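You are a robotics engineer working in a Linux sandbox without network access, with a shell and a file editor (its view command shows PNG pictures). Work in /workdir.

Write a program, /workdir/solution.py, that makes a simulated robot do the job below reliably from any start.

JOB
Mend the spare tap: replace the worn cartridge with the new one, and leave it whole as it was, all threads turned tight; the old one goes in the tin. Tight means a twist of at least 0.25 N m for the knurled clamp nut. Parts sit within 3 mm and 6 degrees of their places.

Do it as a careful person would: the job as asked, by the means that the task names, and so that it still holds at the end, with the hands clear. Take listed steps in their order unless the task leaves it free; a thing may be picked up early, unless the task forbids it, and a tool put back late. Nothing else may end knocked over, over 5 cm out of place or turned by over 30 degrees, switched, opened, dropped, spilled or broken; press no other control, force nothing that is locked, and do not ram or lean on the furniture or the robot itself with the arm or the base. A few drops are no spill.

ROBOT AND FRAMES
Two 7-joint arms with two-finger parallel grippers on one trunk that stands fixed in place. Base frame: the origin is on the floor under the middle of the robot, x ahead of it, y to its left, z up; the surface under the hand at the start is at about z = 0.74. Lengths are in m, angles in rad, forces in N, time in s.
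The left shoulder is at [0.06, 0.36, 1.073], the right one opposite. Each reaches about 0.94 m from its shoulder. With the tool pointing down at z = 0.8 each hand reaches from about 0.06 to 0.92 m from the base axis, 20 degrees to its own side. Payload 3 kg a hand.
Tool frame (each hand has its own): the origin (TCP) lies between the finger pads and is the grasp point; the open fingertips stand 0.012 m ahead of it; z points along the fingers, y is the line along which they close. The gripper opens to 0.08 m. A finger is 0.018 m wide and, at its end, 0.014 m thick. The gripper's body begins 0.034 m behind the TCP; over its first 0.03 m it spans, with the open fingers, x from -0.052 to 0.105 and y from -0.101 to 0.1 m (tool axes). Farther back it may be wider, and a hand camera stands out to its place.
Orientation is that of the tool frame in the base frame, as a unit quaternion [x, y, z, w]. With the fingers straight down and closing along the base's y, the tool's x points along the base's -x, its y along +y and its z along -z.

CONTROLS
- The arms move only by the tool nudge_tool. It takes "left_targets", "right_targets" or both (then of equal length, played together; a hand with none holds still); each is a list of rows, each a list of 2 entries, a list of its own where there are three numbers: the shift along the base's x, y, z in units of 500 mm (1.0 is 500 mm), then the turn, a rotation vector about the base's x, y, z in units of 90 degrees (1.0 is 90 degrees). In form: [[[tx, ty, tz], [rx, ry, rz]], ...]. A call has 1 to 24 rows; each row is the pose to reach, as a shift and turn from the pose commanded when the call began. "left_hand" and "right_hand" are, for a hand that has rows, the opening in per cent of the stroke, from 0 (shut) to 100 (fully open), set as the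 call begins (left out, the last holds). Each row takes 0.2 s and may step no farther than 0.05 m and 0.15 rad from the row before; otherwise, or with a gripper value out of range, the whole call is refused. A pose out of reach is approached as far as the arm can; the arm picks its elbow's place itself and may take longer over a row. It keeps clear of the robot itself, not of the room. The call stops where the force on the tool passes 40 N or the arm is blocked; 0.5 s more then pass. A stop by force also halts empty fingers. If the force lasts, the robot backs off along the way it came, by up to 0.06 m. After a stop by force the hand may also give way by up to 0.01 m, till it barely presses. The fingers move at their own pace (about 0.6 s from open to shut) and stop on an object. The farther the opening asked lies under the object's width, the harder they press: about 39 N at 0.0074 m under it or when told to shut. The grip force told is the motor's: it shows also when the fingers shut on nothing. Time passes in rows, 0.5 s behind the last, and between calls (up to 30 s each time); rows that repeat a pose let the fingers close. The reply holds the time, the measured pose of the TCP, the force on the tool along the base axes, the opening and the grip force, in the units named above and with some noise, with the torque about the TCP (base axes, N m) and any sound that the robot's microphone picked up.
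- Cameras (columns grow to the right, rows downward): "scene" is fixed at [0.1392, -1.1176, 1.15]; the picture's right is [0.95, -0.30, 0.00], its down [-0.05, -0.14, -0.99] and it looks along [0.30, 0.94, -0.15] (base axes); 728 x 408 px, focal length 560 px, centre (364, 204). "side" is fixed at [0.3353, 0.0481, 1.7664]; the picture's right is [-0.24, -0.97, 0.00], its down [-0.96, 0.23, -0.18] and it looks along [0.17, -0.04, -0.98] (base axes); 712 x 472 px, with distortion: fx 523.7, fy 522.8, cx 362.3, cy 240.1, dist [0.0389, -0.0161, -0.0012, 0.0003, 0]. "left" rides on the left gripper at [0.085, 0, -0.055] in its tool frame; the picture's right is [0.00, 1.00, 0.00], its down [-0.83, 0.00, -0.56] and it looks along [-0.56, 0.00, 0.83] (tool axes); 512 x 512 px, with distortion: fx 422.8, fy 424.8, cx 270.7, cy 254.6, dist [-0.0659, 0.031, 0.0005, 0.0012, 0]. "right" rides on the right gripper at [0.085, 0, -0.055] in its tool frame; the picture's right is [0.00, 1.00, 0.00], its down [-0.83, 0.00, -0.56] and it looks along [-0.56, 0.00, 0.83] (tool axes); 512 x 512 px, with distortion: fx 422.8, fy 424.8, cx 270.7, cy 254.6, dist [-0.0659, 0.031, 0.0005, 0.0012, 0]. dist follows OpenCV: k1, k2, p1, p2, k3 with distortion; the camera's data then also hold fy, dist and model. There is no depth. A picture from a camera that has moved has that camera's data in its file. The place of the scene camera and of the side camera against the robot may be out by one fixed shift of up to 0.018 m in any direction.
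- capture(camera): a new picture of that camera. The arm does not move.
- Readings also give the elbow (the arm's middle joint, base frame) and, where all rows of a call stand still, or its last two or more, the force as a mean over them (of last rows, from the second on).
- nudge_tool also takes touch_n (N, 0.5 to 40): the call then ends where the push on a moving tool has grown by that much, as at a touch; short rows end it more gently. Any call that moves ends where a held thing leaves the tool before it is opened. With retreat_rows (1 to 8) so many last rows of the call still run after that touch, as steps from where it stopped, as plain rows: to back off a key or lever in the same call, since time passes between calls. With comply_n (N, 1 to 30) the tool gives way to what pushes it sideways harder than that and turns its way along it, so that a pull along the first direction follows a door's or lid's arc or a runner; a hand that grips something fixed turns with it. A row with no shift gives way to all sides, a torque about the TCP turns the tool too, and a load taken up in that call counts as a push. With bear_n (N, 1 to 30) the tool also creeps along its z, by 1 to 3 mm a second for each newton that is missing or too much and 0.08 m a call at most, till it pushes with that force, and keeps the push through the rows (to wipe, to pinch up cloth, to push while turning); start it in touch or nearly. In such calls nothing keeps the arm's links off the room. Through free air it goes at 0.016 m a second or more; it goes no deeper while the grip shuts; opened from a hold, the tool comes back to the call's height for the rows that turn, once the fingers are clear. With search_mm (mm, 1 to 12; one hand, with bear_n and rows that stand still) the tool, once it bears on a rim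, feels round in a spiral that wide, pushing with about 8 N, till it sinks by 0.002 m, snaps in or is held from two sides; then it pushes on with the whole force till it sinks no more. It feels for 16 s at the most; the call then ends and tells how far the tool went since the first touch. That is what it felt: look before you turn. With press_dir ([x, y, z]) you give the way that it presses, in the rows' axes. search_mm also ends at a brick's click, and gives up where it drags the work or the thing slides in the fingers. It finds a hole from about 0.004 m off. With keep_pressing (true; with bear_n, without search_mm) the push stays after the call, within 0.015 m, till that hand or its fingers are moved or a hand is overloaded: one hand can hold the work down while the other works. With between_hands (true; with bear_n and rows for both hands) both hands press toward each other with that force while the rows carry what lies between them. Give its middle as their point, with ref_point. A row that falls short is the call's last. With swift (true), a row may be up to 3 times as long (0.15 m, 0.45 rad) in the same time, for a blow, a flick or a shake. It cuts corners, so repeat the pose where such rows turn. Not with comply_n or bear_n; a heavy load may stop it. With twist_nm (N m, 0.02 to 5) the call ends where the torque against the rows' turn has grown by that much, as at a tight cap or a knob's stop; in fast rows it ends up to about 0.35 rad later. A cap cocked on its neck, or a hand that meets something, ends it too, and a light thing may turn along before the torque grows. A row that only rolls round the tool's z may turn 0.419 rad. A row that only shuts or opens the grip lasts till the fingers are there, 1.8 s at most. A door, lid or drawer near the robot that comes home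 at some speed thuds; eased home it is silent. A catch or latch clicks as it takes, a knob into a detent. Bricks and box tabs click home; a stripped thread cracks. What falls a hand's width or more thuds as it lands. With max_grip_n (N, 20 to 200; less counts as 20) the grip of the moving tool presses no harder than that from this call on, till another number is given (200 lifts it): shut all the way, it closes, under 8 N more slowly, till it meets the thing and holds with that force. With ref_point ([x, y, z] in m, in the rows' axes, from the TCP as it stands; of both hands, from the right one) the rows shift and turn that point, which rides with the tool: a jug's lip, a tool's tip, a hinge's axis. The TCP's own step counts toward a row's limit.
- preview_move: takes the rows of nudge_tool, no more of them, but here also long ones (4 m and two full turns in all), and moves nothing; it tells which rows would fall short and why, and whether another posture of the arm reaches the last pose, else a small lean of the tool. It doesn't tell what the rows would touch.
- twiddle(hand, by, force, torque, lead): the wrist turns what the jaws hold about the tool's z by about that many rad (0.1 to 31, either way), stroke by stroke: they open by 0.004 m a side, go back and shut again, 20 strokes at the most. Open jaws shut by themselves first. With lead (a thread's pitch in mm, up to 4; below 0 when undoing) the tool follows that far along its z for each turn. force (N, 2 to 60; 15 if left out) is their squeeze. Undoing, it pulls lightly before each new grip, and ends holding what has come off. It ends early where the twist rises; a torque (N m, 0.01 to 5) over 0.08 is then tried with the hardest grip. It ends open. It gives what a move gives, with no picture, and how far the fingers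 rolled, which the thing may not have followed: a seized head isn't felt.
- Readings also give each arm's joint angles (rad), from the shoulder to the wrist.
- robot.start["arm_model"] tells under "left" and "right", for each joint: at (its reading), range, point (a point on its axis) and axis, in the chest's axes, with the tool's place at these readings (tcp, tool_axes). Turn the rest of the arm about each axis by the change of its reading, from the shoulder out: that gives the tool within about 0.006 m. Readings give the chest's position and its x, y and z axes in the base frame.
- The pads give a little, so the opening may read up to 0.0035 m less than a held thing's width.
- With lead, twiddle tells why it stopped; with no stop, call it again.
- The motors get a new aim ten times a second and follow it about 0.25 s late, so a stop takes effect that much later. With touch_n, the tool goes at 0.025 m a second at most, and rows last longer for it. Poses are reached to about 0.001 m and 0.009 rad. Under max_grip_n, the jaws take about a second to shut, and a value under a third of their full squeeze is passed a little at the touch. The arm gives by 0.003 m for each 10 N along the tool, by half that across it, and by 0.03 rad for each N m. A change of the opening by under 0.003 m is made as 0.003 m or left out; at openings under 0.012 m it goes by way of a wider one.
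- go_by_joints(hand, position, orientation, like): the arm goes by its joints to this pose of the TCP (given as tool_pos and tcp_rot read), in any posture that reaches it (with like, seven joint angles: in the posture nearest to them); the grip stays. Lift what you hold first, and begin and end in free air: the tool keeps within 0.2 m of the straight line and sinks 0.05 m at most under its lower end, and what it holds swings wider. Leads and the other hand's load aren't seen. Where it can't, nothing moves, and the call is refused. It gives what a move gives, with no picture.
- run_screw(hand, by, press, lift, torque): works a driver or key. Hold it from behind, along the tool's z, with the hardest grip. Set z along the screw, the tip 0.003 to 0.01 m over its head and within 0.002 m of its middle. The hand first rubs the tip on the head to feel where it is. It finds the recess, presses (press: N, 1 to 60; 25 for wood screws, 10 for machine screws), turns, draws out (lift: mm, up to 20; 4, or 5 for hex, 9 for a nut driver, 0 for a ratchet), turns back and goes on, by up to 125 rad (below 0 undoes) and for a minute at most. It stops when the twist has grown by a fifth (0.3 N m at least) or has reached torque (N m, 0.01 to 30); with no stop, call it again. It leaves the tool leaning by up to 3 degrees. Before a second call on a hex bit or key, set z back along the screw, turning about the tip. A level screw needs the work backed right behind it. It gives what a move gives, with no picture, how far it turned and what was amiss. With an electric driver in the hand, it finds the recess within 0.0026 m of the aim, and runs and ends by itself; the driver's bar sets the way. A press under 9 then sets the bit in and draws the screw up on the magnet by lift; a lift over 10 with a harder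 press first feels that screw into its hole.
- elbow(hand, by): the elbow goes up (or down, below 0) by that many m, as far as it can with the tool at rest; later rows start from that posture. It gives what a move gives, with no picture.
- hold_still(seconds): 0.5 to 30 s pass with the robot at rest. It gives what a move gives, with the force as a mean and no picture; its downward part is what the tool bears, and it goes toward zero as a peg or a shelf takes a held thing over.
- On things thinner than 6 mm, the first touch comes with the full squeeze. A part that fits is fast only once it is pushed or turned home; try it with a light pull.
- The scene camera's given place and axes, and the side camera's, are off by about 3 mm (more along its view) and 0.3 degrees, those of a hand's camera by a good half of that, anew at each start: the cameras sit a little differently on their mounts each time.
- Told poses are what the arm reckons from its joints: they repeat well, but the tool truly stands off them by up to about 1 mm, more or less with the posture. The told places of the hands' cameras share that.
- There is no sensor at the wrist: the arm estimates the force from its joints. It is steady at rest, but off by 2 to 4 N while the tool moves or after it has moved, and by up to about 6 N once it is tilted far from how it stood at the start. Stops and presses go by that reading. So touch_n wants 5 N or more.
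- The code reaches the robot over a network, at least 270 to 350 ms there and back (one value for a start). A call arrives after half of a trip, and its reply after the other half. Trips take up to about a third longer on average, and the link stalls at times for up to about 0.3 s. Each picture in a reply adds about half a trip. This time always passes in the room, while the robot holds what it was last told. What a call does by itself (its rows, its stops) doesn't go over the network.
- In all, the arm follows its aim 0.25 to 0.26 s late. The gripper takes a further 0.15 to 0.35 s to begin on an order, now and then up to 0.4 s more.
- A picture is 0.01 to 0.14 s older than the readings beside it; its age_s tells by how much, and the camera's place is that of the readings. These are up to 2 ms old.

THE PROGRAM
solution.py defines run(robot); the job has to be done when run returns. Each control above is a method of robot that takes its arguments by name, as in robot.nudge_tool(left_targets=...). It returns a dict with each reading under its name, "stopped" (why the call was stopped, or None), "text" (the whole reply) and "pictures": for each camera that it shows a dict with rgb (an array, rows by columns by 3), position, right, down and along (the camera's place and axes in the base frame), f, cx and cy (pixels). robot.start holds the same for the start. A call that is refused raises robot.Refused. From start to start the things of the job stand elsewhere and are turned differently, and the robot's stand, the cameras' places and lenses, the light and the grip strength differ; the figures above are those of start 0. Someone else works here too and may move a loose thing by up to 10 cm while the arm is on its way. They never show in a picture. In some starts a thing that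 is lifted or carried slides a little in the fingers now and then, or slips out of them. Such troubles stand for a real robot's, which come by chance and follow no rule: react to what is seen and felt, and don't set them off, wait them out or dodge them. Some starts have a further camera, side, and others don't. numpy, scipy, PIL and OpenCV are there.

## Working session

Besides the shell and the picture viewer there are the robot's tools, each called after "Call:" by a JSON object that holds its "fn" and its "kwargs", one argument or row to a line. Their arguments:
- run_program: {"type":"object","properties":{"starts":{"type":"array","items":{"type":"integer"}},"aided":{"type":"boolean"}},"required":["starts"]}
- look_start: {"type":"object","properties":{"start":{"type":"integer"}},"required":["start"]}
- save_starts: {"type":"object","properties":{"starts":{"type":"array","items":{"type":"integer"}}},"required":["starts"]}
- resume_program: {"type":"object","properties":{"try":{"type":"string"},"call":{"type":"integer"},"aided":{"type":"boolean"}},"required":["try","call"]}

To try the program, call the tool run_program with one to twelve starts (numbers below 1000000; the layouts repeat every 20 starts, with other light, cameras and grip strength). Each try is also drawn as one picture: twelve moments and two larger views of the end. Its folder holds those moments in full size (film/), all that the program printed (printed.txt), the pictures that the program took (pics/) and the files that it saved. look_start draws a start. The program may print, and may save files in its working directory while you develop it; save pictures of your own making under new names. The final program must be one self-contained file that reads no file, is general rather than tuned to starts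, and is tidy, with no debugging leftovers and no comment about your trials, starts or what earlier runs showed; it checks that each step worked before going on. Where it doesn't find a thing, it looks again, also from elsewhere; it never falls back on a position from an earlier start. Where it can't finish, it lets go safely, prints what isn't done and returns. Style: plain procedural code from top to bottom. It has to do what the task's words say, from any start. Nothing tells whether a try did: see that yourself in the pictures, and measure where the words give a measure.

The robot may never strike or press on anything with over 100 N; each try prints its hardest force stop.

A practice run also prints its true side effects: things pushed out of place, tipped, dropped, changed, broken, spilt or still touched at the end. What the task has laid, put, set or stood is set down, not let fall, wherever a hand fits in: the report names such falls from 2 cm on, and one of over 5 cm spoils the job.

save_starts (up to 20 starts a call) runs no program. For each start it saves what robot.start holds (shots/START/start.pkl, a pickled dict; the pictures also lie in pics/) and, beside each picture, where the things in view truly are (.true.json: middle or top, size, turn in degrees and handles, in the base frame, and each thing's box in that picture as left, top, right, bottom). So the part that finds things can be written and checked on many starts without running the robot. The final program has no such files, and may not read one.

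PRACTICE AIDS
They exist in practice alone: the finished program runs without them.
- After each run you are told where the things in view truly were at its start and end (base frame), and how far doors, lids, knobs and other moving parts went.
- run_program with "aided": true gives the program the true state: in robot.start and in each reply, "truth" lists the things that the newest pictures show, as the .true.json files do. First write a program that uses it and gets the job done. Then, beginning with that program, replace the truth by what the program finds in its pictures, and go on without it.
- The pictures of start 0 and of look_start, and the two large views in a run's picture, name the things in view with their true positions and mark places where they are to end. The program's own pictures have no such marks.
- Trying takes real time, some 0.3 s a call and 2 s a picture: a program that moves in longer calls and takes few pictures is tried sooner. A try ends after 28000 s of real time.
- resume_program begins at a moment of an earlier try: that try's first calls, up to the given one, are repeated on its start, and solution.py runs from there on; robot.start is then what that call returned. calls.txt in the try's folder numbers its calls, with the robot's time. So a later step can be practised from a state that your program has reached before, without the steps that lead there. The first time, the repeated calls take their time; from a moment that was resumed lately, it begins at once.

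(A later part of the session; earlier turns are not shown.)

Call:
{"fn": "run_program", "kwargs": {
  "starts": [0],
  "aided": true
}}

```text
start 0: the program ran to its end; ended at 632 s after 355 calls; force stops 0; side effects: none; picture: runs/023_start0/film.png
truly, at the start (base frame, m): new cartridge middle [0.429, -0.037, 0.776], turned -151.0 degrees; dome cover middle [0.533, -0.05, 0.842], turned -90.0 degrees; spare tap lever middle [0.5, -0.05, 0.876], turned -90.0 degrees; scrap tray top [0.642, 0.069, 0.744], turned -91.0 degrees; swivel spout middle [0.48, 0.232, 0.825], turned -90.0 degrees; filter housing middle [0.623, 0.24, 0.798], turned -90.0 degrees; filter housing middle [0.623, 0.33, 0.798], turned -90.0 degrees; spout holder middle [0.498, 0.232, 0.751], turned -90.0 degrees; filter housing middle [0.623, 0.42, 0.798], turned -90.0 degrees; brown pizza box lid flap middle [0.685, -0.381, 0.741], turned to 0.0 degrees (shut 90.0, open 0.0); leaflet middle [0.851, -0.04, 0.873], turned -89.0 degrees; centring ring middle [0.383, 0.244, 0.746], turned -90.0 degrees; tin middle [0.642, 0.069, 0.753], turned -91.0 degrees; centring ring middle [0.383, 0.322, 0.746], turned -90.0 degrees
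truly, at the end (base frame, m): new cartridge middle [0.533, -0.05, 0.841], turned -151.0 degrees; knurled clamp nut middle [0.533, -0.05, 0.839], turned -126.0 degrees; dome cover middle [0.533, -0.05, 0.842], turned -68.0 degrees; spare tap lever middle [0.5, -0.05, 0.876], turned -90.0 degrees; worn cartridge middle [0.642, 0.069, 0.78], turned -98.0 degrees; scrap tray top [0.642, 0.069, 0.744], turned -91.0 degrees; swivel spout middle [0.48, 0.232, 0.825], turned -90.0 degrees; centring ring middle [0.383, 0.4, 0.746], turned -90.0 degrees; centring ring middle [0.383, 0.322, 0.746], turned -90.0 degrees; housing seal middle [0.383, 0.501, 0.743], turned -90.0 degrees; filter base middle [0.503, 0.46, 0.763], turned -90.0 degrees; centring ring middle [0.383, 0.244, 0.746], turned -90.0 degrees; filter housing middle [0.623, 0.42, 0.798], turned -90.0 degrees; filter housing middle [0.623, 0.33, 0.798], turned -90.0 degrees; housing seal middle [0.383, 0.588, 0.743], turned -90.0 degrees; spout holder middle [0.498, 0.232, 0.751], turned -90.0 degrees
truly, parts that move: brown pizza box lid flap turns from 90 (shut) to 0 (open) degrees: 0 at the start, 0 to 0 on the way, 0 at the end; brown pizza box left lid wing turns from 90 (shut) to 0 (open) degrees: 0 at the start, 0 to 0 on the way, 0 at the end; brown pizza box left back ear turns from 90 (shut) to 0 (open) degrees: 0 at the start, 0 to 0 on the way, 0 at the end; brown pizza box lid turns from 90 (shut) to 0 (open) degrees: 0 at the start, 0 to 0 on the way, 0 at the end
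The tap is mended, and the worn cartridge is in the tin.
```

```bash
cd /workdir; ls; ls runs | tail -5; cat build.sh; wc -l dev/main.py dev/dbg.py; sed -n 1,420p dev/main.py
```

```text
build.sh
dev
mont.py
pics
runs
shots
solution.py
start0
summ.py
019_start12
020_start12
021_start5
022_start5
023_start0
#!/bin/sh
# build.sh [extra files]: clean program plus add-ons
cd /workdir; cat dev/main.py "$@" > solution.py; python3 -c "import ast;ast.parse(open('solution.py').read())"; wc -l solution.py
 1317 dev/main.py
   65 dev/dbg.py
 1382 total
"""Mend the spare tap: lever, dome and clamp nut off, worn cartridge into the tin, new one in, and all back on.

Things are found by fitting edge models of them to the pictures of the hands' cameras. A pose is a 4 x 4 matrix in
the base frame. A hand's state is [x, y, z, lean about x, lean about y, yaw]. Shapes are given in mm.
"""
import cv2
import numpy as np
from scipy.spatial.transform import Rotation as Rot

TABLE = 0.74
UP = np.array([0.0, 0.0, 1.0])
DOWN = np.diag([-1.0, 1.0, -1.0, 1.0])
SIDE = {'left': -1, 'right': 1}
OTHER = {'left': 'right', 'right': 'left'}
IDLE = {hand: np.array([0.36, -0.4 * side, 1.08, 0, 0, 0]) for hand, side in SIDE.items()}
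REACH = 0.74

LABEL = {'lever': 'lever', 'dome': 'dome cover', 'nut': 'clamp nut', 'worn': 'worn cartridge', 'new': 'new cartridge', 'tin': 'tin'}
CARTRIDGES = ('worn', 'new')
HEIGHT = {'lever': 0.026, 'dome': 0.037, 'nut': 0.025, 'worn': 0.072, 'new': 0.072, 'tin': 0.026, 'tap': 0.1}
RADIUS = {'lever': 0.018, 'dome': 0.0285, 'nut': 0.0245, 'worn': 0.0175, 'new': 0.0175, 'tin': 0.07, 'tap': 0.03}
SEAT = {'lever': 0.123, 'dome': 0.083, 'nut': 0.087, 'worn': 0.065, 'new': 0.065}
ENTRY = {'lever': 0.143, 'dome': 0.120, 'nut': 0.110, 'new': 0.107}
GRIP = {'lever': 0.017, 'dome': 0.0235, 'nut': 0.020, 'worn': 0.066, 'new': 0.066}
STEM = 0.0095
PLAY = 0.016
PITCH = 0.0015
STROKE = 4.0
TIGHT = 0.45

CELL = 0.00025
RAY = np.cumsum(np.linspace(0.001, 0.005, 40))
BINS = np.arange(8) * np.pi / 8
FAINT = 0.015
SURE = 0.36
FINGER = [((0.0125, 0.0095, -0.001, 0.015), (-0.012, 0.0095, -0.001, 0.017)),
          ((-0.003, 0.011, 0.010, 0.018), (-0.036, 0.013, 0.016, 0.045))]

STATE = {}
AIM = {}
HELD = {}
MOUNT = {}
WHERE = {}


class Dropped(Exception):
    """The thing that a hand held has left it."""


class GiveUp(Exception):
    """The job cannot go on."""


# ---------------------------------------------------------------- geometry

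def frame(position=(0, 0, 0), turn=(0, 0, 0)):
    pose = np.eye(4)
    pose[:3, :3] = cv2.Rodrigues(np.array(turn, float))[0]
    pose[:3, 3] = position
    return pose


def turned(yaw=0.0, pitch=0.0, roll=0.0):
    return frame(turn=(0, 0, yaw)) @ frame(turn=(0, pitch, 0)) @ frame(turn=(roll, 0, 0))


def apply(pose, points):
    return points @ pose[:3, :3].T + pose[:3, 3]


def norm(vectors):
    return np.linalg.norm(vectors, axis=-1)


def unit(vectors):
    return vectors / (norm(vectors)[..., None] + 1e-12)


def wrap(angle):
    return (angle + np.pi) % (2 * np.pi) - np.pi


def angle_between(a, b):
    return np.arccos(np.clip(unit(a) @ unit(b), -1, 1))


def swing(a, b):
    """The shortest turn that takes direction a to direction b."""
    return unit(np.cross(a, b)) * angle_between(a, b)


def heading(pose):
    return np.arctan2(pose[1, 0], pose[0, 0])


def lathe(outline, rims, pose=np.eye(4)):
    """A round piece from its (radius, height) outline; rims names the corners that show as edges."""
    outline = np.array(outline, float) / 1000
    mask = np.zeros((640, 160), np.uint8)
    for side in (1, -1):
        cv2.fillPoly(mask, [np.round((outline * [side, 1] + [0, 0.02]) / CELL * 16).astype(np.int32)], 1, shift=4)
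    field = (cv2.distanceTransform(1 - mask, cv2.DIST_L2, 5) - cv2.distanceTransform(mask, cv2.DIST_L2, 5) + mask) * CELL
    points, tangents, walls = [], [], []
    for i, ((r, z), (r2, z2)) in enumerate(zip(outline, np.roll(outline, -1, 0))):
        if i in rims:
            for a in np.linspace(i, i + 2 * np.pi, int(10 + r * 1500), endpoint=False):
                points.append((r * np.cos(a), r * np.sin(a), z))
                tangents.append((-np.sin(a), np.cos(a), 0))
        if r > 0 and z2 - z > max(0.003, 2 * abs(r2 - r)):
            walls += [(r + k * (r2 - r), z + k * (z2 - z)) for k in np.arange(0.0015, z2 - z, 0.003) / (z2 - z)]
    return dict(pose=pose, field=field, points=np.reshape(points, (-1, 3)), tangents=np.reshape(tangents, (-1, 3)),
                walls=np.reshape(walls, (-1, 2)))


def block(low, high):
    low, high = np.array(low) / 1000, np.array(high) / 1000
    half = (high - low) / 2
    points, tangents = [], []
    for axis in range(3):
        for signs in ((1, 1), (1, -1), (-1, 1), (-1, -1)):
            for along in np.arange(0.0015 - half[axis], half[axis] - 0.0015, 0.004):
                points.append(np.roll([along, *(np.roll(half, -axis)[1:] * signs)], axis))
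                tangents.append(np.eye(3)[axis])
    return dict(pose=frame((low + high) / 2), half=half, points=np.array(points), tangents=np.array(tangents),
                walls=np.zeros((0, 2)))


def pipe(start, end, radius):
    way = np.subtract(end, start)
    return lathe([(0, 0), (radius, 0), (radius, norm(way)), (0, norm(way))], (), frame(np.array(start) / 1000, swing(UP, way)))


CARTRIDGE = [lathe([(0, 0), (17.5, 0.4), (17.5, 41), (16.5, 42), (12, 42), (12, 48.7), (11, 50), (5, 50), (5, 71), (3.9, 72),
                    (0, 72)], (1, 2, 4, 5, 6, 7, 8, 9))]
SHAPE = {
    'lever': [lathe([(5.5, 0), (18, 0), (18, 23.9), (16, 26), (0, 26), (0, 16), (5.5, 16)], (0, 1, 2, 3)),
              block((-84, -6.7, 18.5), (-14, 6.7, 22.2))],
    'dome': [lathe([(26.3, 0), (28.5, 0), (28.5, 30.2), (26, 34.6), (13.2, 37), (13, 34.6), (26.3, 30)], (0, 1, 2, 3, 4, 5))],
    'nut': [lathe([(22, 0), (23.7, 0), (24.5, 0.8), (24.5, 24.2), (23.7, 25), (13, 25), (13, 21), (22, 21)], (0, 2, 3, 5, 6))],
    'worn': CARTRIDGE,
    'new': CARTRIDGE,
    'tap': [lathe([(0, 6), (28.2, 6.5), (28.3, 82.5), (21.2, 86), (21.2, 98.5), (19.4, 99.9), (18.3, 97.5), (18.3, 65), (0, 65)],
                  (1, 2, 3, 4, 5, 6)),
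            block((-47.8, -47.8, 0), (47.8, 47.8, 5.8)), pipe((24, 0, 42), (120, 0, 73), 10.2), pipe((120, 0, 73), (135, 0, 50), 10.6)],
    'tin': [block((-47, y, 24), (47, y + 2, 26)) for y in (-45, 43)] + [block((x, -37, 24), (x + 2, 37, 26)) for x in (-55, 53)],
}


def hand_boxes(opening):
    """The gripper as boxes in its tool frame, each from its low corner to its high one."""
    boxes = [((-35, -102, -100), (35, 102, -34)), ((-52, -30, -90), (107, 30, -34)), ((-50, -50, -250), (50, 50, -100))]
    for side in (1, -1):
        for half, thick, back, front in ((9, 15, -12, 12), (11, 26, -18, -6), (12, 44, -34, -18)):
            low, high = sorted(side * (opening * 500 + np.array([0, thick])))
            boxes.append(((-half, low, back), (half, high, front)))
    return boxes


def hand_points(opening):
    grids = [np.meshgrid(*[np.linspace(a, b, min(most, int((b - a) / 9) + 2)) for a, b, most in zip(low, high, (99, 99, 3))])
             for low, high in hand_boxes(opening)]
    return np.vstack([np.stack(grid, -1).reshape(-1, 3) for grid in grids]) / 1000


def placed(shape, pose):
    return [dict(piece, pose=pose @ piece['pose']) for piece in shape]


def rim_points(name, pose):
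    return np.vstack([apply(pose @ piece['pose'], piece['points']) for piece in SHAPE[name]])


def middle(name, pose):
    return apply(pose, UP * HEIGHT[name] / 2)


def distance(shape, points):
    """How far each point is from the shape, below zero inside it."""
    nearest = np.ones(points.shape[:-1])
    for piece in shape:
        local = (points - piece['pose'][:3, 3]) @ piece['pose'][:3, :3]
        if 'half' in piece:
            x, y, z = np.moveaxis(np.abs(local) - piece['half'], -1, 0)
            gap = np.maximum(np.maximum(x, y), z)
        else:
            r, z = np.hypot(local[..., 0], local[..., 1]) / CELL + 0.5, (local[..., 2] + 0.02) / CELL + 0.5
            row, column = np.clip(z, 0, 639), np.minimum(r, 159)
            gap = piece['field'][row.astype(int), column.astype(int)] + np.maximum(np.abs(z - row), r - column) * CELL
        nearest = np.minimum(nearest, gap)
    return nearest


def others(*names):
    """The shapes of all known things but the named ones."""
    return [piece for name, pose in WHERE.items() if name not in names for piece in placed(SHAPE[name], pose)]


def edges(shape, eye, around=(), most=9999):
    """Points and directions of the shape's rims and outline, as far as they can be seen from the eye."""
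    points, tangents = [], []
    for piece in shape:
        x, y, _ = (eye - piece['pose'][:3, 3]) @ piece['pose'][:3, :3]
        r, z = np.tile(piece['walls'], (2, 1)).T
        a = np.arctan2(y, x) + np.arccos(np.minimum(1, r / (np.hypot(x, y) + 1e-9))) * np.repeat([1, -1], len(r) // 2)
        points.append(apply(piece['pose'], np.vstack([piece['points'], np.stack([r * np.cos(a), r * np.sin(a), z], 1)])))
        tangents.append(np.vstack([piece['tangents'], np.tile(UP, (len(r), 1))]) @ piece['pose'][:3, :3].T)
    every = sum(map(len, points)) // most + 1
    points, tangents = np.vstack(points)[::every], np.vstack(tangents)[::every]
    seen = distance([*shape, *around], points[:, None] + unit(eye - points)[:, None] * RAY[:, None]).min(1) > -0.0004
    return points[seen], tangents[seen]


# ---------------------------------------------------------------- pictures

def camera(view):
    return view['told'] @ MOUNT[view['hand']]


def project(view, points):
    pose = camera(view)
    scaled = (points - pose[:3, 3]) @ pose[:3, :3] @ view['matrix'].T
    return scaled[..., :2] / np.maximum(scaled[..., 2:], 0.01)


def sample(image, pixels):
    return cv2.remap(image, pixels.astype(np.float32), None, cv2.INTER_LINEAR)


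def lookup(image, x, y, layer=0):
    height, width = image.shape[-2:]
    row, column = np.clip(y + 0.5, 0, height - 1).astype(np.int32), np.clip(x + 0.5, 0, width - 1).astype(np.int32)
    return image.ravel().take((layer * height + row) * width + column)


def in_sight(view, points):
    return lookup(view['valid'], *project(view, points).T) > 0


def covered(view, points):
    """The pixels within the hull of the points."""
    mask = np.zeros_like(view['valid'])
    return cv2.fillConvexPoly(mask, cv2.convexHull(np.round(project(view, points)).astype(np.int32)), 1)


def masked(view, clouds):
    """The view without what the clouds of points hide."""
    valid = view['valid']
    for cloud in clouds:
        valid = valid & (1 - cv2.dilate(covered(view, cloud), np.ones((7, 7), np.uint8)))
    return dict(view, valid=valid)


def make_view(picture, hand, tool, opening):
    matrix = np.array([[picture['f'], 0, picture['cx'] - 0.5], [0, picture.get('fy', picture['f']), picture['cy'] - 0.5], [0, 0, 1]])
    lens = np.array(picture.get('dist', np.zeros(5)), float)
    image = cv2.GaussianBlur(cv2.undistort(picture['rgb'].astype(np.float32), matrix, lens), (0, 0), 0.8)
    valid = cv2.undistort(np.full(image.shape[:2], 255, np.uint8), matrix, lens) // 255
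    told = frame(picture['position'], Rot.from_matrix(np.transpose([picture['right'], picture['down'], picture['along']])).as_rotvec())
    gx, gy = cv2.Sobel(image, -1, 1, 0) / 8, cv2.Sobel(image, -1, 0, 1) / 8
    red, green, blue = np.moveaxis(np.log(image + 8), 2, 0)
    view = dict(hand=hand, told=told, tool=tool, matrix=matrix, valid=cv2.erode(valid, np.ones((7, 7), np.uint8), borderValue=0),
                tensor=np.dstack([(gx * gx).mean(2), (gx * gy).mean(2), (gy * gy).mean(2), image.mean(2)]),
                warmth=red - blue, green=green - (red + blue) / 2, light=image.mean(2),
                sharp=np.sqrt((gx * gx + gy * gy).mean(2)) / (image.mean(2) + 30))
    fingers = [[(x * half, side * (opening / 2 + y), z) for z, half, *span in section for x in (1, -1) for y in span]
               for side in (1, -1) for section in FINGER]
    return masked(view, [apply(tool, np.array(corners)) for corners in fingers])


def tint(name, view):
    """The pixels whose colour could be that of the thing."""
    if name == 'nut':
        return view['warmth'] > 0.75
    if name == 'new':
        return view['warmth'] < -0.1
    if name in ('lever', 'tap'):
        return (np.abs(view['warmth'] - 0.15) < 0.3) & (view['light'] < 120)
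    return (np.abs(view['warmth'] - 0.35) < 0.45) & (view['green'] < 0.18)


def contrast(tensor, nx, ny):
    """The strength of edges that run at right angles to (nx, ny)."""
    xx, xy, yy = tensor[..., 0], tensor[..., 1], tensor[..., 2]
    square = np.maximum(xx * nx * nx + 2 * xy * nx * ny + yy * ny * ny, 0)
    return np.maximum(np.sqrt(square) - 1.5 * np.sqrt(np.maximum(xx + yy - square, 0)), 0)


def visible(view, shape, around):
    points, tangents = edges(shape, camera(view)[:3, 3], around)
    keep = in_sight(view, points)
    return points[keep], tangents[keep]


def probe(view, points, tangents, reach):
    """Where, and how clearly, the picture shows edges to either side of each model edge point."""
    pixels = project(view, points)
    normals = unit(project(view, points + 0.001 * tangents) - pixels)[:, ::-1] * [1, -1]
    steps = np.arange(-reach - 1, reach + 2.0)
    lines = pixels[:, None] + normals[:, None] * steps[:, None]
    tensor = sample(view['tensor'], lines)
    edge = contrast(tensor, normals[:, :1], normals[:, 1:]) / (tensor[..., 3].mean(1, keepdims=True) + 30)
    before, here, after = edge[:, :-2], edge[:, 1:-1], edge[:, 2:]
    peak = (here > before) & (here >= after) & (sample(view['valid'], lines)[:, 1:-1] > 0)
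    offsets = steps[1:-1] + peak * (after - before) / (2 * np.maximum(2 * here - before - after, 1e-9))
    return normals, offsets, peak * here ** 2 / (here ** 2 + FAINT ** 2)


def fit(shape, pose, views, slack, coarse, around=(), axes=np.eye(3), calibrate=False):
    """The pose at which the shape's edges best lie on those of the views.

    slack is the doubt in the shifts along and the turns about the axes, coarse the distance from which edges attract.
    With calibrate, the way the camera sits on its mount is fitted too.
    """
    doubt = np.maximum([*slack, *np.repeat([0.0018, 0.003], 3) * calibrate], 1e-6)
    basis = np.kron(np.diag([1, 1, 0, 0]), axes) + np.kron(np.diag([0, 0, 1, 1]), np.eye(3))
    prior = basis @ np.diag(doubt ** -2.0) @ basis.T
    total = np.zeros(12)
    for blur in coarse * 0.6 ** np.arange(7):
        centre = apply(pose @ shape[0]['pose'], shape[0]['points'].mean(0))
        rows = []
        for view in views:
            points, tangents = visible(view, placed(shape, pose), around)
            if len(points) < 8:
                continue
            eye, focal = camera(view), np.diag(view['matrix'])[:2]
            local = (points - eye[:3, 3]) @ eye[:3, :3]
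            sigma = np.clip(blur * focal[0] / local[:, 2].mean(), 0.7, 16)
            normals, offsets, strength = probe(view, points, tangents, int(2.5 * sigma + 1))
            slope = normals * focal / local[:, 2:]
            slope = np.c_[slope, -(slope * local[:, :2]).sum(1) / local[:, 2]]
            push = slope @ eye[:3, :3].T
            rows.append((np.c_[push, np.cross(points - centre, push), -slope, -np.cross(local, slope)], offsets, strength, sigma))
        step = np.zeros(12)
        for _ in range(4):
            normal, right = prior.copy(), -prior @ total
            for jacobian, offsets, strength, sigma in rows:
                share = strength * np.exp(-0.5 * ((offsets - (jacobian @ step)[:, None]) / sigma) ** 2)
                weight = 0.3 / (share.sum(1) + 0.15) / sigma ** 2
                normal += (jacobian.T * weight * share.sum(1)) @ jacobian
                right += jacobian.T @ (weight * (share * offsets).sum(1))
            step = np.linalg.solve(normal, right)
        total += step
        pose = frame(centre + step[:3], step[3:6]) @ frame(-centre) @ pose
        if calibrate:
            MOUNT[views[0]['hand']] = MOUNT[views[0]['hand']] @ frame(step[6:9], step[9:])
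    return pose


def support(shape, views, around=()):
    """How much of the shape's visible edges the views bear out, from 0 to 1."""
    found, count = 0.0, 25.0
    for view in views:
        points, tangents = visible(view, shape, around)
        if len(points):
            _, offsets, strength = probe(view, points, tangents, 3)
            found += (strength * np.exp(-0.5 * (offsets / 1.3) ** 2)).max(1).sum()
            count += len(points)
    return found / count


def merit(name, pose, views):
    """How well the thing at this pose agrees with the views, in edges and in colour."""
    shape, around = placed(SHAPE[name], pose), others(name)
    matching, pixels = 0, 1
    for view in views:
        points = visible(view, shape[:1], around)[0]
        if len(points) > 2:
            area = covered(view, points) & view['valid']
            matching, pixels = matching + (area & tint(name, view)).sum(), pixels + area.sum()
    return support(shape, views, around) * min(1, matching / pixels / 0.55)


def edge_maps(view, spread):
    """For each direction, a picture of how near each pixel is to an edge of that direction."""
    level = cv2.blur(view['light'], (9, 9)) + 30
    maps = []
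    for angle in BINS:
        square = (contrast(view['tensor'], np.float32(-np.sin(angle)), np.float32(np.cos(angle))) / level) ** 2
        edge = square / (square + np.float32(2 * FAINT) ** 2) * view['valid']
        wide = cv2.GaussianBlur(cv2.dilate(edge, np.ones((2 * spread + 1,) * 2, np.uint8)), (0, 0), spread * 0.7)
        maps.append((wide - 0.5 * cv2.blur(wide, (41, 41)) - 0.1) * view['valid'])
    return np.array(maps)


def scan(shape, poses, spots, views, count):
    """The best few among all the poses shifted to all the spots, by the edges that the views show there."""
    if not len(spots):
        return []
    tiles = np.unique(np.floor((spots - spots.min(0)) / 0.09), axis=0, return_inverse=True)[1].ravel()
    scores, seen = np.zeros((len(poses), len(spots))), np.full(len(spots), 0.5)
    for view in views:
        inside = in_sight(view, spots)
        if not inside.any():
            continue
        seen += inside
        eye, lens = camera(view)[:3, 3], view['matrix'] @ camera(view)[:3, :3].T
        maps = edge_maps(view, int(np.clip(0.8 / np.median(norm(spots[inside] - eye)), 2, 6)))
        for tile in np.unique(tiles[inside]):
            here = np.flatnonzero((tiles == tile) & inside)
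            centre = spots[here].mean(0)
            shifts = np.float32(lens @ (spots[here] - centre).T)[..., None]
            for i, pose in enumerate(poses):
                points, tangents = edges(placed(shape, frame(centre) @ pose), eye, most=120)
                way = project(view, points + 0.001 * tangents) - project(view, points)
                bins = np.round(np.arctan2(way[:, 1], way[:, 0]) / BINS[1]).astype(np.int32) % len(BINS)
                x, y, z = np.float32(lens @ (points - eye).T)[:, None] + shifts
                scores[i, here] += lookup(maps, x / z, y / z, bins).sum(1) / (len(points) + 10)
    scores /= seen
    best = []
    for _ in range(count):
        i, j = np.unravel_index(scores.argmax(), scores.shape)
        best.append(frame(spots[j]) @ poses[i])
        alike = [np.trace(pose[:3, :3].T @ poses[i][:3, :3]) > 2.6 for pose in poses]
        scores[np.ix_(alike, norm(spots - spots[j]) < 0.012)] = -1
    return best


def spots_near(point, span, heights=(0,), step=0.004):
    side = np.arange(-span, span + step / 2, step)
    return np.stack(np.meshgrid(point[0] + side, point[1] + side, TABLE + np.array(heights)), -1).reshape(-1, 3)
```

```bash
cd /workdir; sed -n 420,860p dev/main.py
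```

```text
    return np.stack(np.meshgrid(point[0] + side, point[1] + side, TABLE + np.array(heights)), -1).reshape(-1, 3)


def likely(name, spots, views):
    """Those spots at which the views show edges and the thing's colour."""
    votes = np.zeros(len(spots))
    above = spots + UP * min(HEIGHT[name] / 2, 0.02)
    for view in views:
        size = int(RADIUS[name] * 2.4 * view['matrix'][0, 0] / (camera(view)[2, 3] - TABLE)) | 1
        busy = cv2.blur(np.float32((view['sharp'] > 0.03) * view['valid']), (size, size)) > 4 / size
        coloured = cv2.blur(np.float32(tint(name, view)), (size // 2 | 1,) * 2) > 0.3
        votes += in_sight(view, above) * np.where(lookup(busy & coloured, *project(view, above).T), 1, -0.7)
    return spots[votes > 0]


def postures(name, leaning=False):
    """Poses in which the thing may rest on a top at the origin, with leaning also propped up on something."""
    if name == 'tin':
        return [turned(yaw) for yaw in np.arange(24) * np.pi / 24]
    if name == 'lever':
        tilts = [(0, 0), (0, 180), (-8, 90), (-8, -90)]
        tilts += [(pitch, roll + flip) for pitch, roll in ((15, 0), (-15, 0), (0, 25), (0, -25)) for flip in (0, 180)] * leaning
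        poses = [turned(yaw, *np.radians(tilt)) for tilt in tilts for yaw in np.arange(48) * np.pi / 24]
    else:
        tilts = np.radians([0, 90, 180] + [18, 36, 54, 72, 108, 126, 144, 162] * leaning)
        poses = [turned(yaw, tilt) for tilt in tilts for yaw in np.linspace(0, 2 * np.pi, 1 + int(23 * np.sin(tilt)), endpoint=False)]
    return [frame(-np.array([*middle(name, pose)[:2], rim_points(name, pose)[:, 2].min()])) @ pose for pose in poses]


def levelled(name, pose):
    """The pose, set exactly upright and on the bench where it nearly is."""
    if abs(pose[2, 2]) > np.cos(np.radians(3)):
        centre = middle(name, pose)
        pose = frame(centre, swing(pose[:3, 2], UP * np.sign(pose[2, 2]))) @ frame(-centre) @ pose
    gap = TABLE - rim_points(name, pose)[:, 2].min()
    return frame(UP * gap) @ pose if name == 'tin' or abs(gap) < 0.0025 else pose


def best_poses(name, poses, spots, views, count=6):
    """The fitted poses that explain the views best, with their merits, best first."""
    loose = name != 'tin'
    slack = (0.005, 0.005, 0.004 * loose, 0.15 * loose, 0.15 * loose, 0.15)
    found = []
    for pose in scan(SHAPE[name], poses, spots, views, count):
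        pose = levelled(name, fit(SHAPE[name], pose, views, slack, 0.004, others(name)))
        points = rim_points(name, pose)
        sunk = min(distance(others(name), points).min(), points[:, 2].min() - TABLE) < -0.003
        found.append((merit(name, pose, views) * (0.7 if sunk else 1), pose))
    return sorted(found, key=lambda entry: -entry[0])


def map_bench(views):
    """A map round the tap of how far each place is from things that are not known by shape, the bench's edge among them."""
    tap = WHERE['tap'][:3, 3]
    spots = spots_near(tap, 0.5, step=0.005)
    ring = np.abs(norm(spots - tap) - 0.13) < 0.06
    bare = np.min([distance(others(), spots + UP * z) for z in (0.01, 0.025, 0.05, 0.07)], 0) < 0.025
    bare |= np.abs(apply(np.linalg.inv(WHERE['tin']), spots)[:, :2]).max(1) < 0.05
    for hand in SIDE:
        readings = []
        for view in views:
            if view['hand'] == hand:
                layers = (view['valid'], cv2.dilate(view['sharp'], np.ones((7, 7), np.uint8)),
                          cv2.blur(view['warmth'], (5, 5)), cv2.blur(view['green'], (5, 5)))
                readings.append([lookup(layer, *project(view, spots).T) for layer in layers])
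        valid, sharp, warmth, green = np.transpose(readings, (1, 0, 2))
        usual = (valid > 0) & ring
        warmth, green = warmth - np.median(warmth[usual]), green - np.median(green[usual])
        bare |= ((valid > 0) & (sharp < 0.04) & (warmth > -0.05) & (warmth < 0.2) & (np.abs(green) < 0.035)).any(0)
    _, labels, stats, _ = cv2.connectedComponentsWithStats(np.uint8(~bare).reshape(201, 201))
    bare = np.uint8((labels == 0) | (stats[labels, cv2.CC_STAT_AREA] < 10))
    room = (cv2.distanceTransform(bare, cv2.DIST_L2, 5) - cv2.distanceTransform(1 - bare, cv2.DIST_L2, 5)) * 0.005
    STATE['map'] = room, spots[0]


def room(points):
    grid, corner = STATE['map']
    return lookup(grid, *((points - corner)[:, :2] / 0.005).T)


# ---------------------------------------------------------------- moving

def tool_pose(state):
    return frame(state[:3], (*state[3:5], 0)) @ turned(state[5]) @ DOWN


def state_of(pose, near):
    """The hand's state for a tool pose, with the yaw that is nearest to near."""
    lean = swing(-UP, pose[:3, 2])
    return np.array([*pose[:3, 3], *lean[:2], near + wrap(heading(frame(turn=-lean) @ pose @ DOWN) - near)])


def altered(state, x=None, y=None, z=None, yaw=None):
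    return np.array([old if new is None else new for old, new in zip(state, (x, y, z, None, None, yaw))])


def shifted(state, shift, yaw=0.0):
    return state + [*shift, 0, 0, yaw]


def backed(state, length):
    """The state drawn back along the tool."""
    return shifted(state, -length * tool_pose(state)[:3, 2])


def reading(hand, name):
    return STATE['reply'][f'{hand}_{name}']


def measured(hand):
    return frame(reading(hand, 'tool_pos'), Rot.from_quat(reading(hand, 'tcp_rot')).as_rotvec())


def from_shoulder(hand, point):
    return np.array([point[0] - 0.06, point[1] + 0.36 * SIDE[hand]])


def mid_yaw(hand, point):
    """The yaw at which the wrist is in the middle of its range."""
    x, y = from_shoulder(hand, point)
    return np.arctan2(y, x) + SIDE[hand] * np.radians(58)


def nearest_hand(point):
    return min(SIDE, key=lambda hand: norm(from_shoulder(hand, point)) + 0.03 * (norm(AIM[hand] - IDLE[hand]) < 0.05))


def rows_for(hand, states):
    start = tool_pose(AIM[hand])
    turns = [Rot.from_matrix(tool_pose(state)[:3, :3] @ start[:3, :3].T).as_rotvec() for state in states]
    return {f'{hand}_targets': [[((state[:3] - start[:3, 3]) / 0.5).tolist(), (turn / (np.pi / 2)).tolist()]
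                                for state, turn in zip(states, turns)]}


def listen(reply):
    """Keep the readings, and whether the last push fit that was heard went home or came off."""
    STATE['reply'] = reply
    sounds = ' '.join(line for line in reply['text'].splitlines() if line.startswith('heard'))
    if 'snap' in sounds or 'pop' in sounds:
        STATE['snapped'] = sounds.rfind('snap') > sounds.rfind('pop')


def move(hand, goal, step=0.04, turn=0.13, rest=0, opening=None, **limits):
    """Go straight to the goal; returns why the move was stopped, or None."""
    change = goal - AIM[hand]
    count = max(1, int(np.ceil(max(norm(change[:3]) / step, (norm(change[3:5]) + abs(change[5])) / turn))))
    states = [AIM[hand] + change * min(1, (i + 1) / count) for i in range(count + rest)]
    if opening is not None:
        limits[f'{hand}_hand'] = float(np.clip(opening / 0.08 * 100, 0, 100))
    most = min(24, int(5.4 / turn))
    for first in range(0, len(states), most):
        batch = states[first:first + most]
        listen(STATE['robot'].nudge_tool(**rows_for(hand, batch), **limits))
        why = STATE['reply']['stopped']
        here = state_of(measured(hand), (AIM[hand][5] + batch[-1][5]) / 2)
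        if not why:
            AIM[hand] = batch[-1]
        elif "row's line" in why:
            way = batch[-1] - AIM[hand]
            AIM[hand] = AIM[hand] + way * np.clip((here - AIM[hand])[:3] @ way[:3] / (way[:3] @ way[:3] + 1e-12), 0, 1)
        else:
            AIM[hand] = here
        for holder, held in list(HELD.items()):
            if reading(holder, 'grip_width') < held['width'] - 0.004:
                WHERE[held['name']] = measured(holder) @ HELD.pop(holder)['grip']
                raise Dropped(held['name'])
        if why:
            return why
    return None


def lower(hand, goal, step=0.005, force=10):
    """Move gently, ending at a touch."""
    return move(hand, goal, step, rest=1, touch_n=force)


def grip(hand, opening, force=100):
    move(hand, AIM[hand], opening=opening, max_grip_n=force)
    return reading(hand, 'grip_width')


def creep(hand, position, tolerance, tries=3):
    """Correct the aim till the tool's readings show it at the position, as seen from above."""
    for _ in range(tries):
        miss = (position - measured(hand)[:3, 3]) * [1, 1, 0]
        if norm(miss) < tolerance:
            break
        move(hand, shifted(AIM[hand], miss), rest=1)


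def route(hand, goal):
    """Waypoints to the goal that pass over everything near the tap."""
    start = AIM[hand]
    if norm(goal[:2] - start[:2]) < 0.012 and norm(goal[3:] - start[3:]) < 0.1:
        return [start, altered(goal, z=start[2]), goal]
    points = hand_points(0.08)
    if hand in HELD:
        points = np.vstack([points, rim_points(HELD[hand]['name'], HELD[hand]['grip'])])
    hang = max(state[2] - apply(tool_pose(state), points)[:, 2].min() for state in np.linspace(start, goal, 7))
    top = max([TABLE + 0.137] + [rim_points(name, pose)[:, 2].max() for name, pose in WHERE.items()])
    return [altered(state, z=max(state[2], top + 0.012 + hang)) for state in (start, goal)] + [goal]


def reachable(hand, *goals):
    states = [AIM[hand], *route(hand, goals[0]), *goals[1:]]
    states = [state for a, b in zip(states, states[1:]) for state in np.linspace(a, b, 5)[1:]]
    try:
        return 'every row is in reach' in STATE['robot'].preview_move(**rows_for(hand, states))['text']
    except STATE['robot'].Refused:
        return False


def travel(hand, goal, opening=None):
    """Up, across and down to the goal; returns why the way down was stopped, or None."""
    rise, over, _ = route(hand, goal)
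    step = 0.03 if hand in HELD else 0.04
    if rise[2] > AIM[hand][2] + 0.001 and move(hand, rise, step):
        raise GiveUp('the arm was stopped on its way up')
    only_roll = norm((over - AIM[hand])[:5]) < 1e-6 and hand not in HELD
    if move(hand, over, step, 0.38 if only_roll else 0.13, rest=1, opening=opening):
        raise GiveUp('the arm was stopped on its way')
    drift = state_of(measured(hand), over[5]) - over
    if norm(drift[:3]) > 0.002 or norm(drift[3:]) > 0.013:
        AIM[hand] = over + 0.8 * drift
        move(hand, over, rest=1)
    if abs(goal[2] - over[2]) < 0.001:
        return None
    return lower(hand, goal) if goal[2] < min(over[2], TABLE + 0.19) else move(hand, goal, step, rest=1)


def use(hand):
    """Take the other hand out of the way."""
    if norm(AIM[OTHER[hand]] - IDLE[OTHER[hand]]) > 0.05:
        travel(OTHER[hand], IDLE[OTHER[hand]])
    return hand


# ---------------------------------------------------------------- looking

def look(hand):
    picture = STATE['robot'].capture(camera=hand)['pictures'][hand]
    return make_view(picture, hand, measured(hand), reading(hand, 'grip_width'))


def past_load(view):
    """The view without the thing that its hand holds."""
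    held = HELD.get(view['hand'])
    if not held:
        return view
    return masked(view, [apply(piece['pose'], piece['points']) for piece in placed(SHAPE[held['name']], view['tool'] @ held['grip'])])


def orbit(hand, point, height, count=4):
    """Views from all round, taken by rolling the hand over the point."""
    way = from_shoulder(hand, point)
    x, y = point[:2] - way * max(0, 1 - (REACH - 0.03) / norm(way))
    yaws = mid_yaw(hand, (x, y)) + np.linspace(-2, 2, count)
    views = []
    for yaw in sorted(yaws, reverse=bool(AIM[hand][5] > yaws.mean())):
        if travel(use(hand), np.array([x, y, TABLE + height, 0, 0, yaw])):
            raise GiveUp('the hand met something where it wanted to look')
        views.append(past_load(look(hand)))
    return views


def track(name, views):
    """Correct the thing's place by the views; false if it is not about where it was thought to be."""
    slack = (0.004, 0.004, 0.0002, 0.002, 0.002, 0.1 if name in ('lever', 'tin') or abs(WHERE[name][2, 2]) < 0.9 else 0)
    pose = fit(SHAPE[name], WHERE[name], views, slack, 0.003, others(name))
    if merit(name, pose, views) < SURE:
        return False
    WHERE[name] = pose
    return True


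def search(name, views=()):
    """Find the thing wherever and however it lies, beginning with the views at hand."""
    tap = WHERE['tap'][:3, 3]
    last = WHERE.pop(name, WHERE['tap'])[:3, 3]
    places = [last, tap] + [tap + [x, y, 0] for x in (-0.13, 0.1) for y in (-0.15, 0.15)]
    for place in places:
        views = views or orbit(nearest_hand(place), place, 0.3)
        spots = likely(name, spots_near(place, 0.3), views)
        guesses = best_poses(name, postures(name), spots, views)
        if name != 'tin':
            guesses += best_poses(name, postures(name), spots_near(tap, 0.012, np.arange(0.064, 0.142, 0.004)), views, 3)
        tried = []
        for score, guess in sorted(guesses, key=lambda entry: -entry[0]):
            centre = middle(name, guess)
            if score < 0.12 or len(tried) == 2 or any(norm(centre - other) < 0.03 for other in tried):
                continue
            tried.append(centre)
            points = rim_points(name, guess)
            close = orbit(nearest_hand(centre), centre, max(0.2, points[:, 2].max() - TABLE + 0.06), 3)
            foot = max(0, points[:, 2].min() - TABLE - 0.016)
            spots = spots_near(centre, 0.024, [0] if name == 'tin' else foot + np.arange(0, 0.04, 0.004))
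            for leaning, enough in ((False, 0.52), (True, SURE)):
                score, pose = best_poses(name, postures(name, leaning), spots, close)[0]
                if score > enough:
                    WHERE[name] = pose
                    return
        views = ()
    raise GiveUp(f'the {LABEL[name]} was not found')


def confirm(name, hand):
    """Look whether the thing is where it is thought to be, and search for it if not."""
    if not track(name, [past_load(look(hand))]):
        search(name)


def look_in_hand(hand):
    """Measure how the held thing sits in the fingers; returns the view and the thing's pose."""
    held, view = HELD[hand], look(hand)
    name, tool = held['name'], view['tool']
    slack = (0.002, 0.0004, 0.004, 0.004, 0.05, 0.05 * (name == 'lever'))
    poses = [fit(SHAPE[name], tool @ frame(UP * slide) @ held['grip'], [view], slack, 0.002, axes=tool[:3, :3]) for slide in (0, 0.006)]
    score, pose = max(((merit(name, pose, [view]), pose) for pose in poses), key=lambda entry: entry[0])
    if score > SURE:
        held['grip'] = np.linalg.inv(tool) @ pose
    return view, tool @ held['grip']


def on_tap(name):
    """Whether the part is upright on the tap's axis, and over or in what carries it."""
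    pose = WHERE[name]
    return norm((pose - WHERE['tap'])[:2, 3]) < 0.003 and pose[2, 2] > 0.99 and pose[2, 3] < TABLE + SEAT[name] + 0.007


def tap_seen(views, without=()):
    """The pose of the tap as these views show it, going by the parts on it too."""
    names = ['tap'] + [name for name in SEAT if name in WHERE and name not in without and on_tap(name)]
    shape = [piece for name in names for piece in placed(SHAPE[name], WHERE[name])]
    return fit(shape, np.eye(4), views, (0.001, 0.001, 0.0006, 0.001, 0.001, 0.01), 0.0015, others(*names)) @ WHERE['tap']


def survey():
    """Find the tap, calibrate both cameras on it, then find the tin and the new cartridge and map the bench."""
    whole = SHAPE['tap'] + [piece for name in ('dome', 'lever') for piece in placed(SHAPE[name], frame(UP * SEAT[name]))]
    views = []
    for x, y, yaw in ((0.4, 0.19, 0.6), (0.34, 0.24, 0.0), (0.55, 0.24, 1.4)):
        for hand, side in SIDE.items():
            travel(hand, np.array([x, -side * y, 1.1, 0, 0, side * yaw]), 0.08)
            views.append(look(hand))
        spots = likely('tap', spots_near((0.55, 0), 0.36), views)
        poses = [fit(whole, pose, views, (0.005, 0.005, 0, 0, 0, 0.2), 0.005)
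                 for pose in scan(whole, [turned(yaw) for yaw in np.arange(24) * np.pi / 12], spots, views, 4)]
        tap = max(poses, key=lambda pose: support(placed(whole, pose), views), default=None)
        if poses and support(placed(whole, tap), views) > SURE:
            break
    else:
        raise GiveUp('the tap was not found')
    for hand in sorted(SIDE, key=lambda hand: -norm(from_shoulder(hand, tap[:3, 3]))):
        far, close = orbit(hand, tap[:3, 3], 0.3), orbit(hand, tap[:3, 3], 0.19, 3)
        tap = fit(whole, tap, far + close, (0.005, 0.005, 0, 0, 0, 0.03), 0.003, calibrate=True)
        if support(placed(whole, tap), far + close) < SURE:
            raise GiveUp('the tap does not look as it should')
        views += far
    WHERE['tap'] = tap
    WHERE.update({name: tap @ frame(UP * SEAT[name]) for name in ('worn', 'nut', 'dome', 'lever')})
    if not track('lever', close):
        search('lever')
    STATE['lever yaw'] = heading(WHERE['lever'])
    for name in ('new', 'tin'):
        found = best_poses(name, postures(name)[:1 if name == 'new' else None], likely(name, spots_near(tap[:3, 3], 0.32), views), views, 3)
        if found and found[0][0] > SURE:
            WHERE[name] = found[0][1]
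        else:
            search(name, views)
    map_bench(views)


# ---------------------------------------------------------------- choosing grips and places

def crowding(points, shape, floor=TABLE):
    """A cost for how near the points come to the shape and to unknown things; infinite if they touch."""
    gaps = np.array([distance([piece], points).min() for piece in shape] + [points[:, 2].min() - floor])
    if gaps.min() < 0.001:
        return np.inf
    unknown = (room(points) + 0.25 * (points[:, 2] - TABLE)).min()
    return (np.maximum(0, 1 - gaps / 0.02) ** 2).sum() + 0.5 * np.clip(1 - unknown / 0.025, 0, 2) ** 2


def strain(hand, pose):
    """The hand's state for a tool pose, and a cost for how awkward it is."""
    centre = mid_yaw(hand, pose[:3, 3])
    state = state_of(pose, centre)
    reach = norm(from_shoulder(hand, pose[:3, 3] - 0.2 * pose[:3, 2]))
    if abs(state[5] - centre) > 2.4 or reach > REACH + 0.06:
        return state, np.inf
    wrist = (state[5] - centre + SIDE[hand] * 0.6) / np.pi
    return state, 0.3 * wrist ** 2 + 0.5 * norm(state[3:5]) + reach + 5 * max(0, reach - 0.68)


def grasp(name, spin, pitch):
    """The tool's pose in the part's frame and the width that it meets; at pitch 0 it comes from the part's top."""
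    if name in CARTRIDGES:
        height, width = (GRIP[name], STEM) if abs(pitch) < 0.9 else (0.022, 2 * RADIUS[name])
    else:
        height, width = HEIGHT[name] / 2 + (GRIP[name] - HEIGHT[name] / 2) * np.cos(pitch), 2 * RADIUS[name]
    return frame(UP * height) @ turned(spin, pitch) @ DOWN, width


def spins(name):
    return np.radians([base + extra for base in (0, 180) for extra in (0, 17, -17, 34, -34)] if name == 'lever' else np.arange(0, 360, 15))


def opening_for(width):
    return min(0.08, max(width + PLAY, 0.03))


def first_reachable(options, length, alone=True):
    """Of (cost, hand, state, ...) options the cheapest that its hand can approach from so far back."""
    for option in sorted((option for option in options if option[0] < np.inf), key=lambda option: option[0])[:25]:
        _, hand, state, *_ = option
        if reachable(use(hand) if alone else hand, backed(state, length), state):
            return option
    return None


def plan_grasp(name):
    """The hand, its state and the part's width for the best grip on the part as it lies."""
    pose, shape, options = WHERE[name], others(), []
    if name != 'lever':
        pose = frame(pose[:3, 3]) @ turned(np.arctan2(pose[1, 2], pose[0, 2]), angle_between(UP, pose[:3, 2]))
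    pitches = {'lever': (-15, 0, 15, 30, 45), 'new': range(-135, 46, 15), 'worn': range(-135, 136, 15)}.get(name, range(-15, 91, 15))
    for pitch in np.radians([*pitches, 165, 180, 195, 210, 225]):
        for spin in spins(name):
            hold, width = grasp(name, spin, pitch)
            tool = pose @ hold
            if tool[2, 2] > -0.62:
                continue
            points = hand_points(opening_for(width))
            cost = max(crowding(apply(tool @ frame(-UP * back), points), shape) for back in (0, 0.025))
            cost += 1.5 * (abs(np.sin(pitch)) > 0.1) + 0.3 * abs(np.sin(pitch)) * (pitch < 0)
            if name == 'lever':
                cost += 0.4 * (np.cos(spin) * np.cos(pitch) < 0) + (0.5 if np.cos(pitch) > 0 else -3) * abs(np.sin(spin))
            for hand in SIDE:
                state, awkward = strain(hand, tool)
                options.append((cost + awkward + 0.05 * (norm(AIM[hand] - IDLE[hand]) < 0.05), hand, state, width))
    option = first_reachable(options, 0.04)
```

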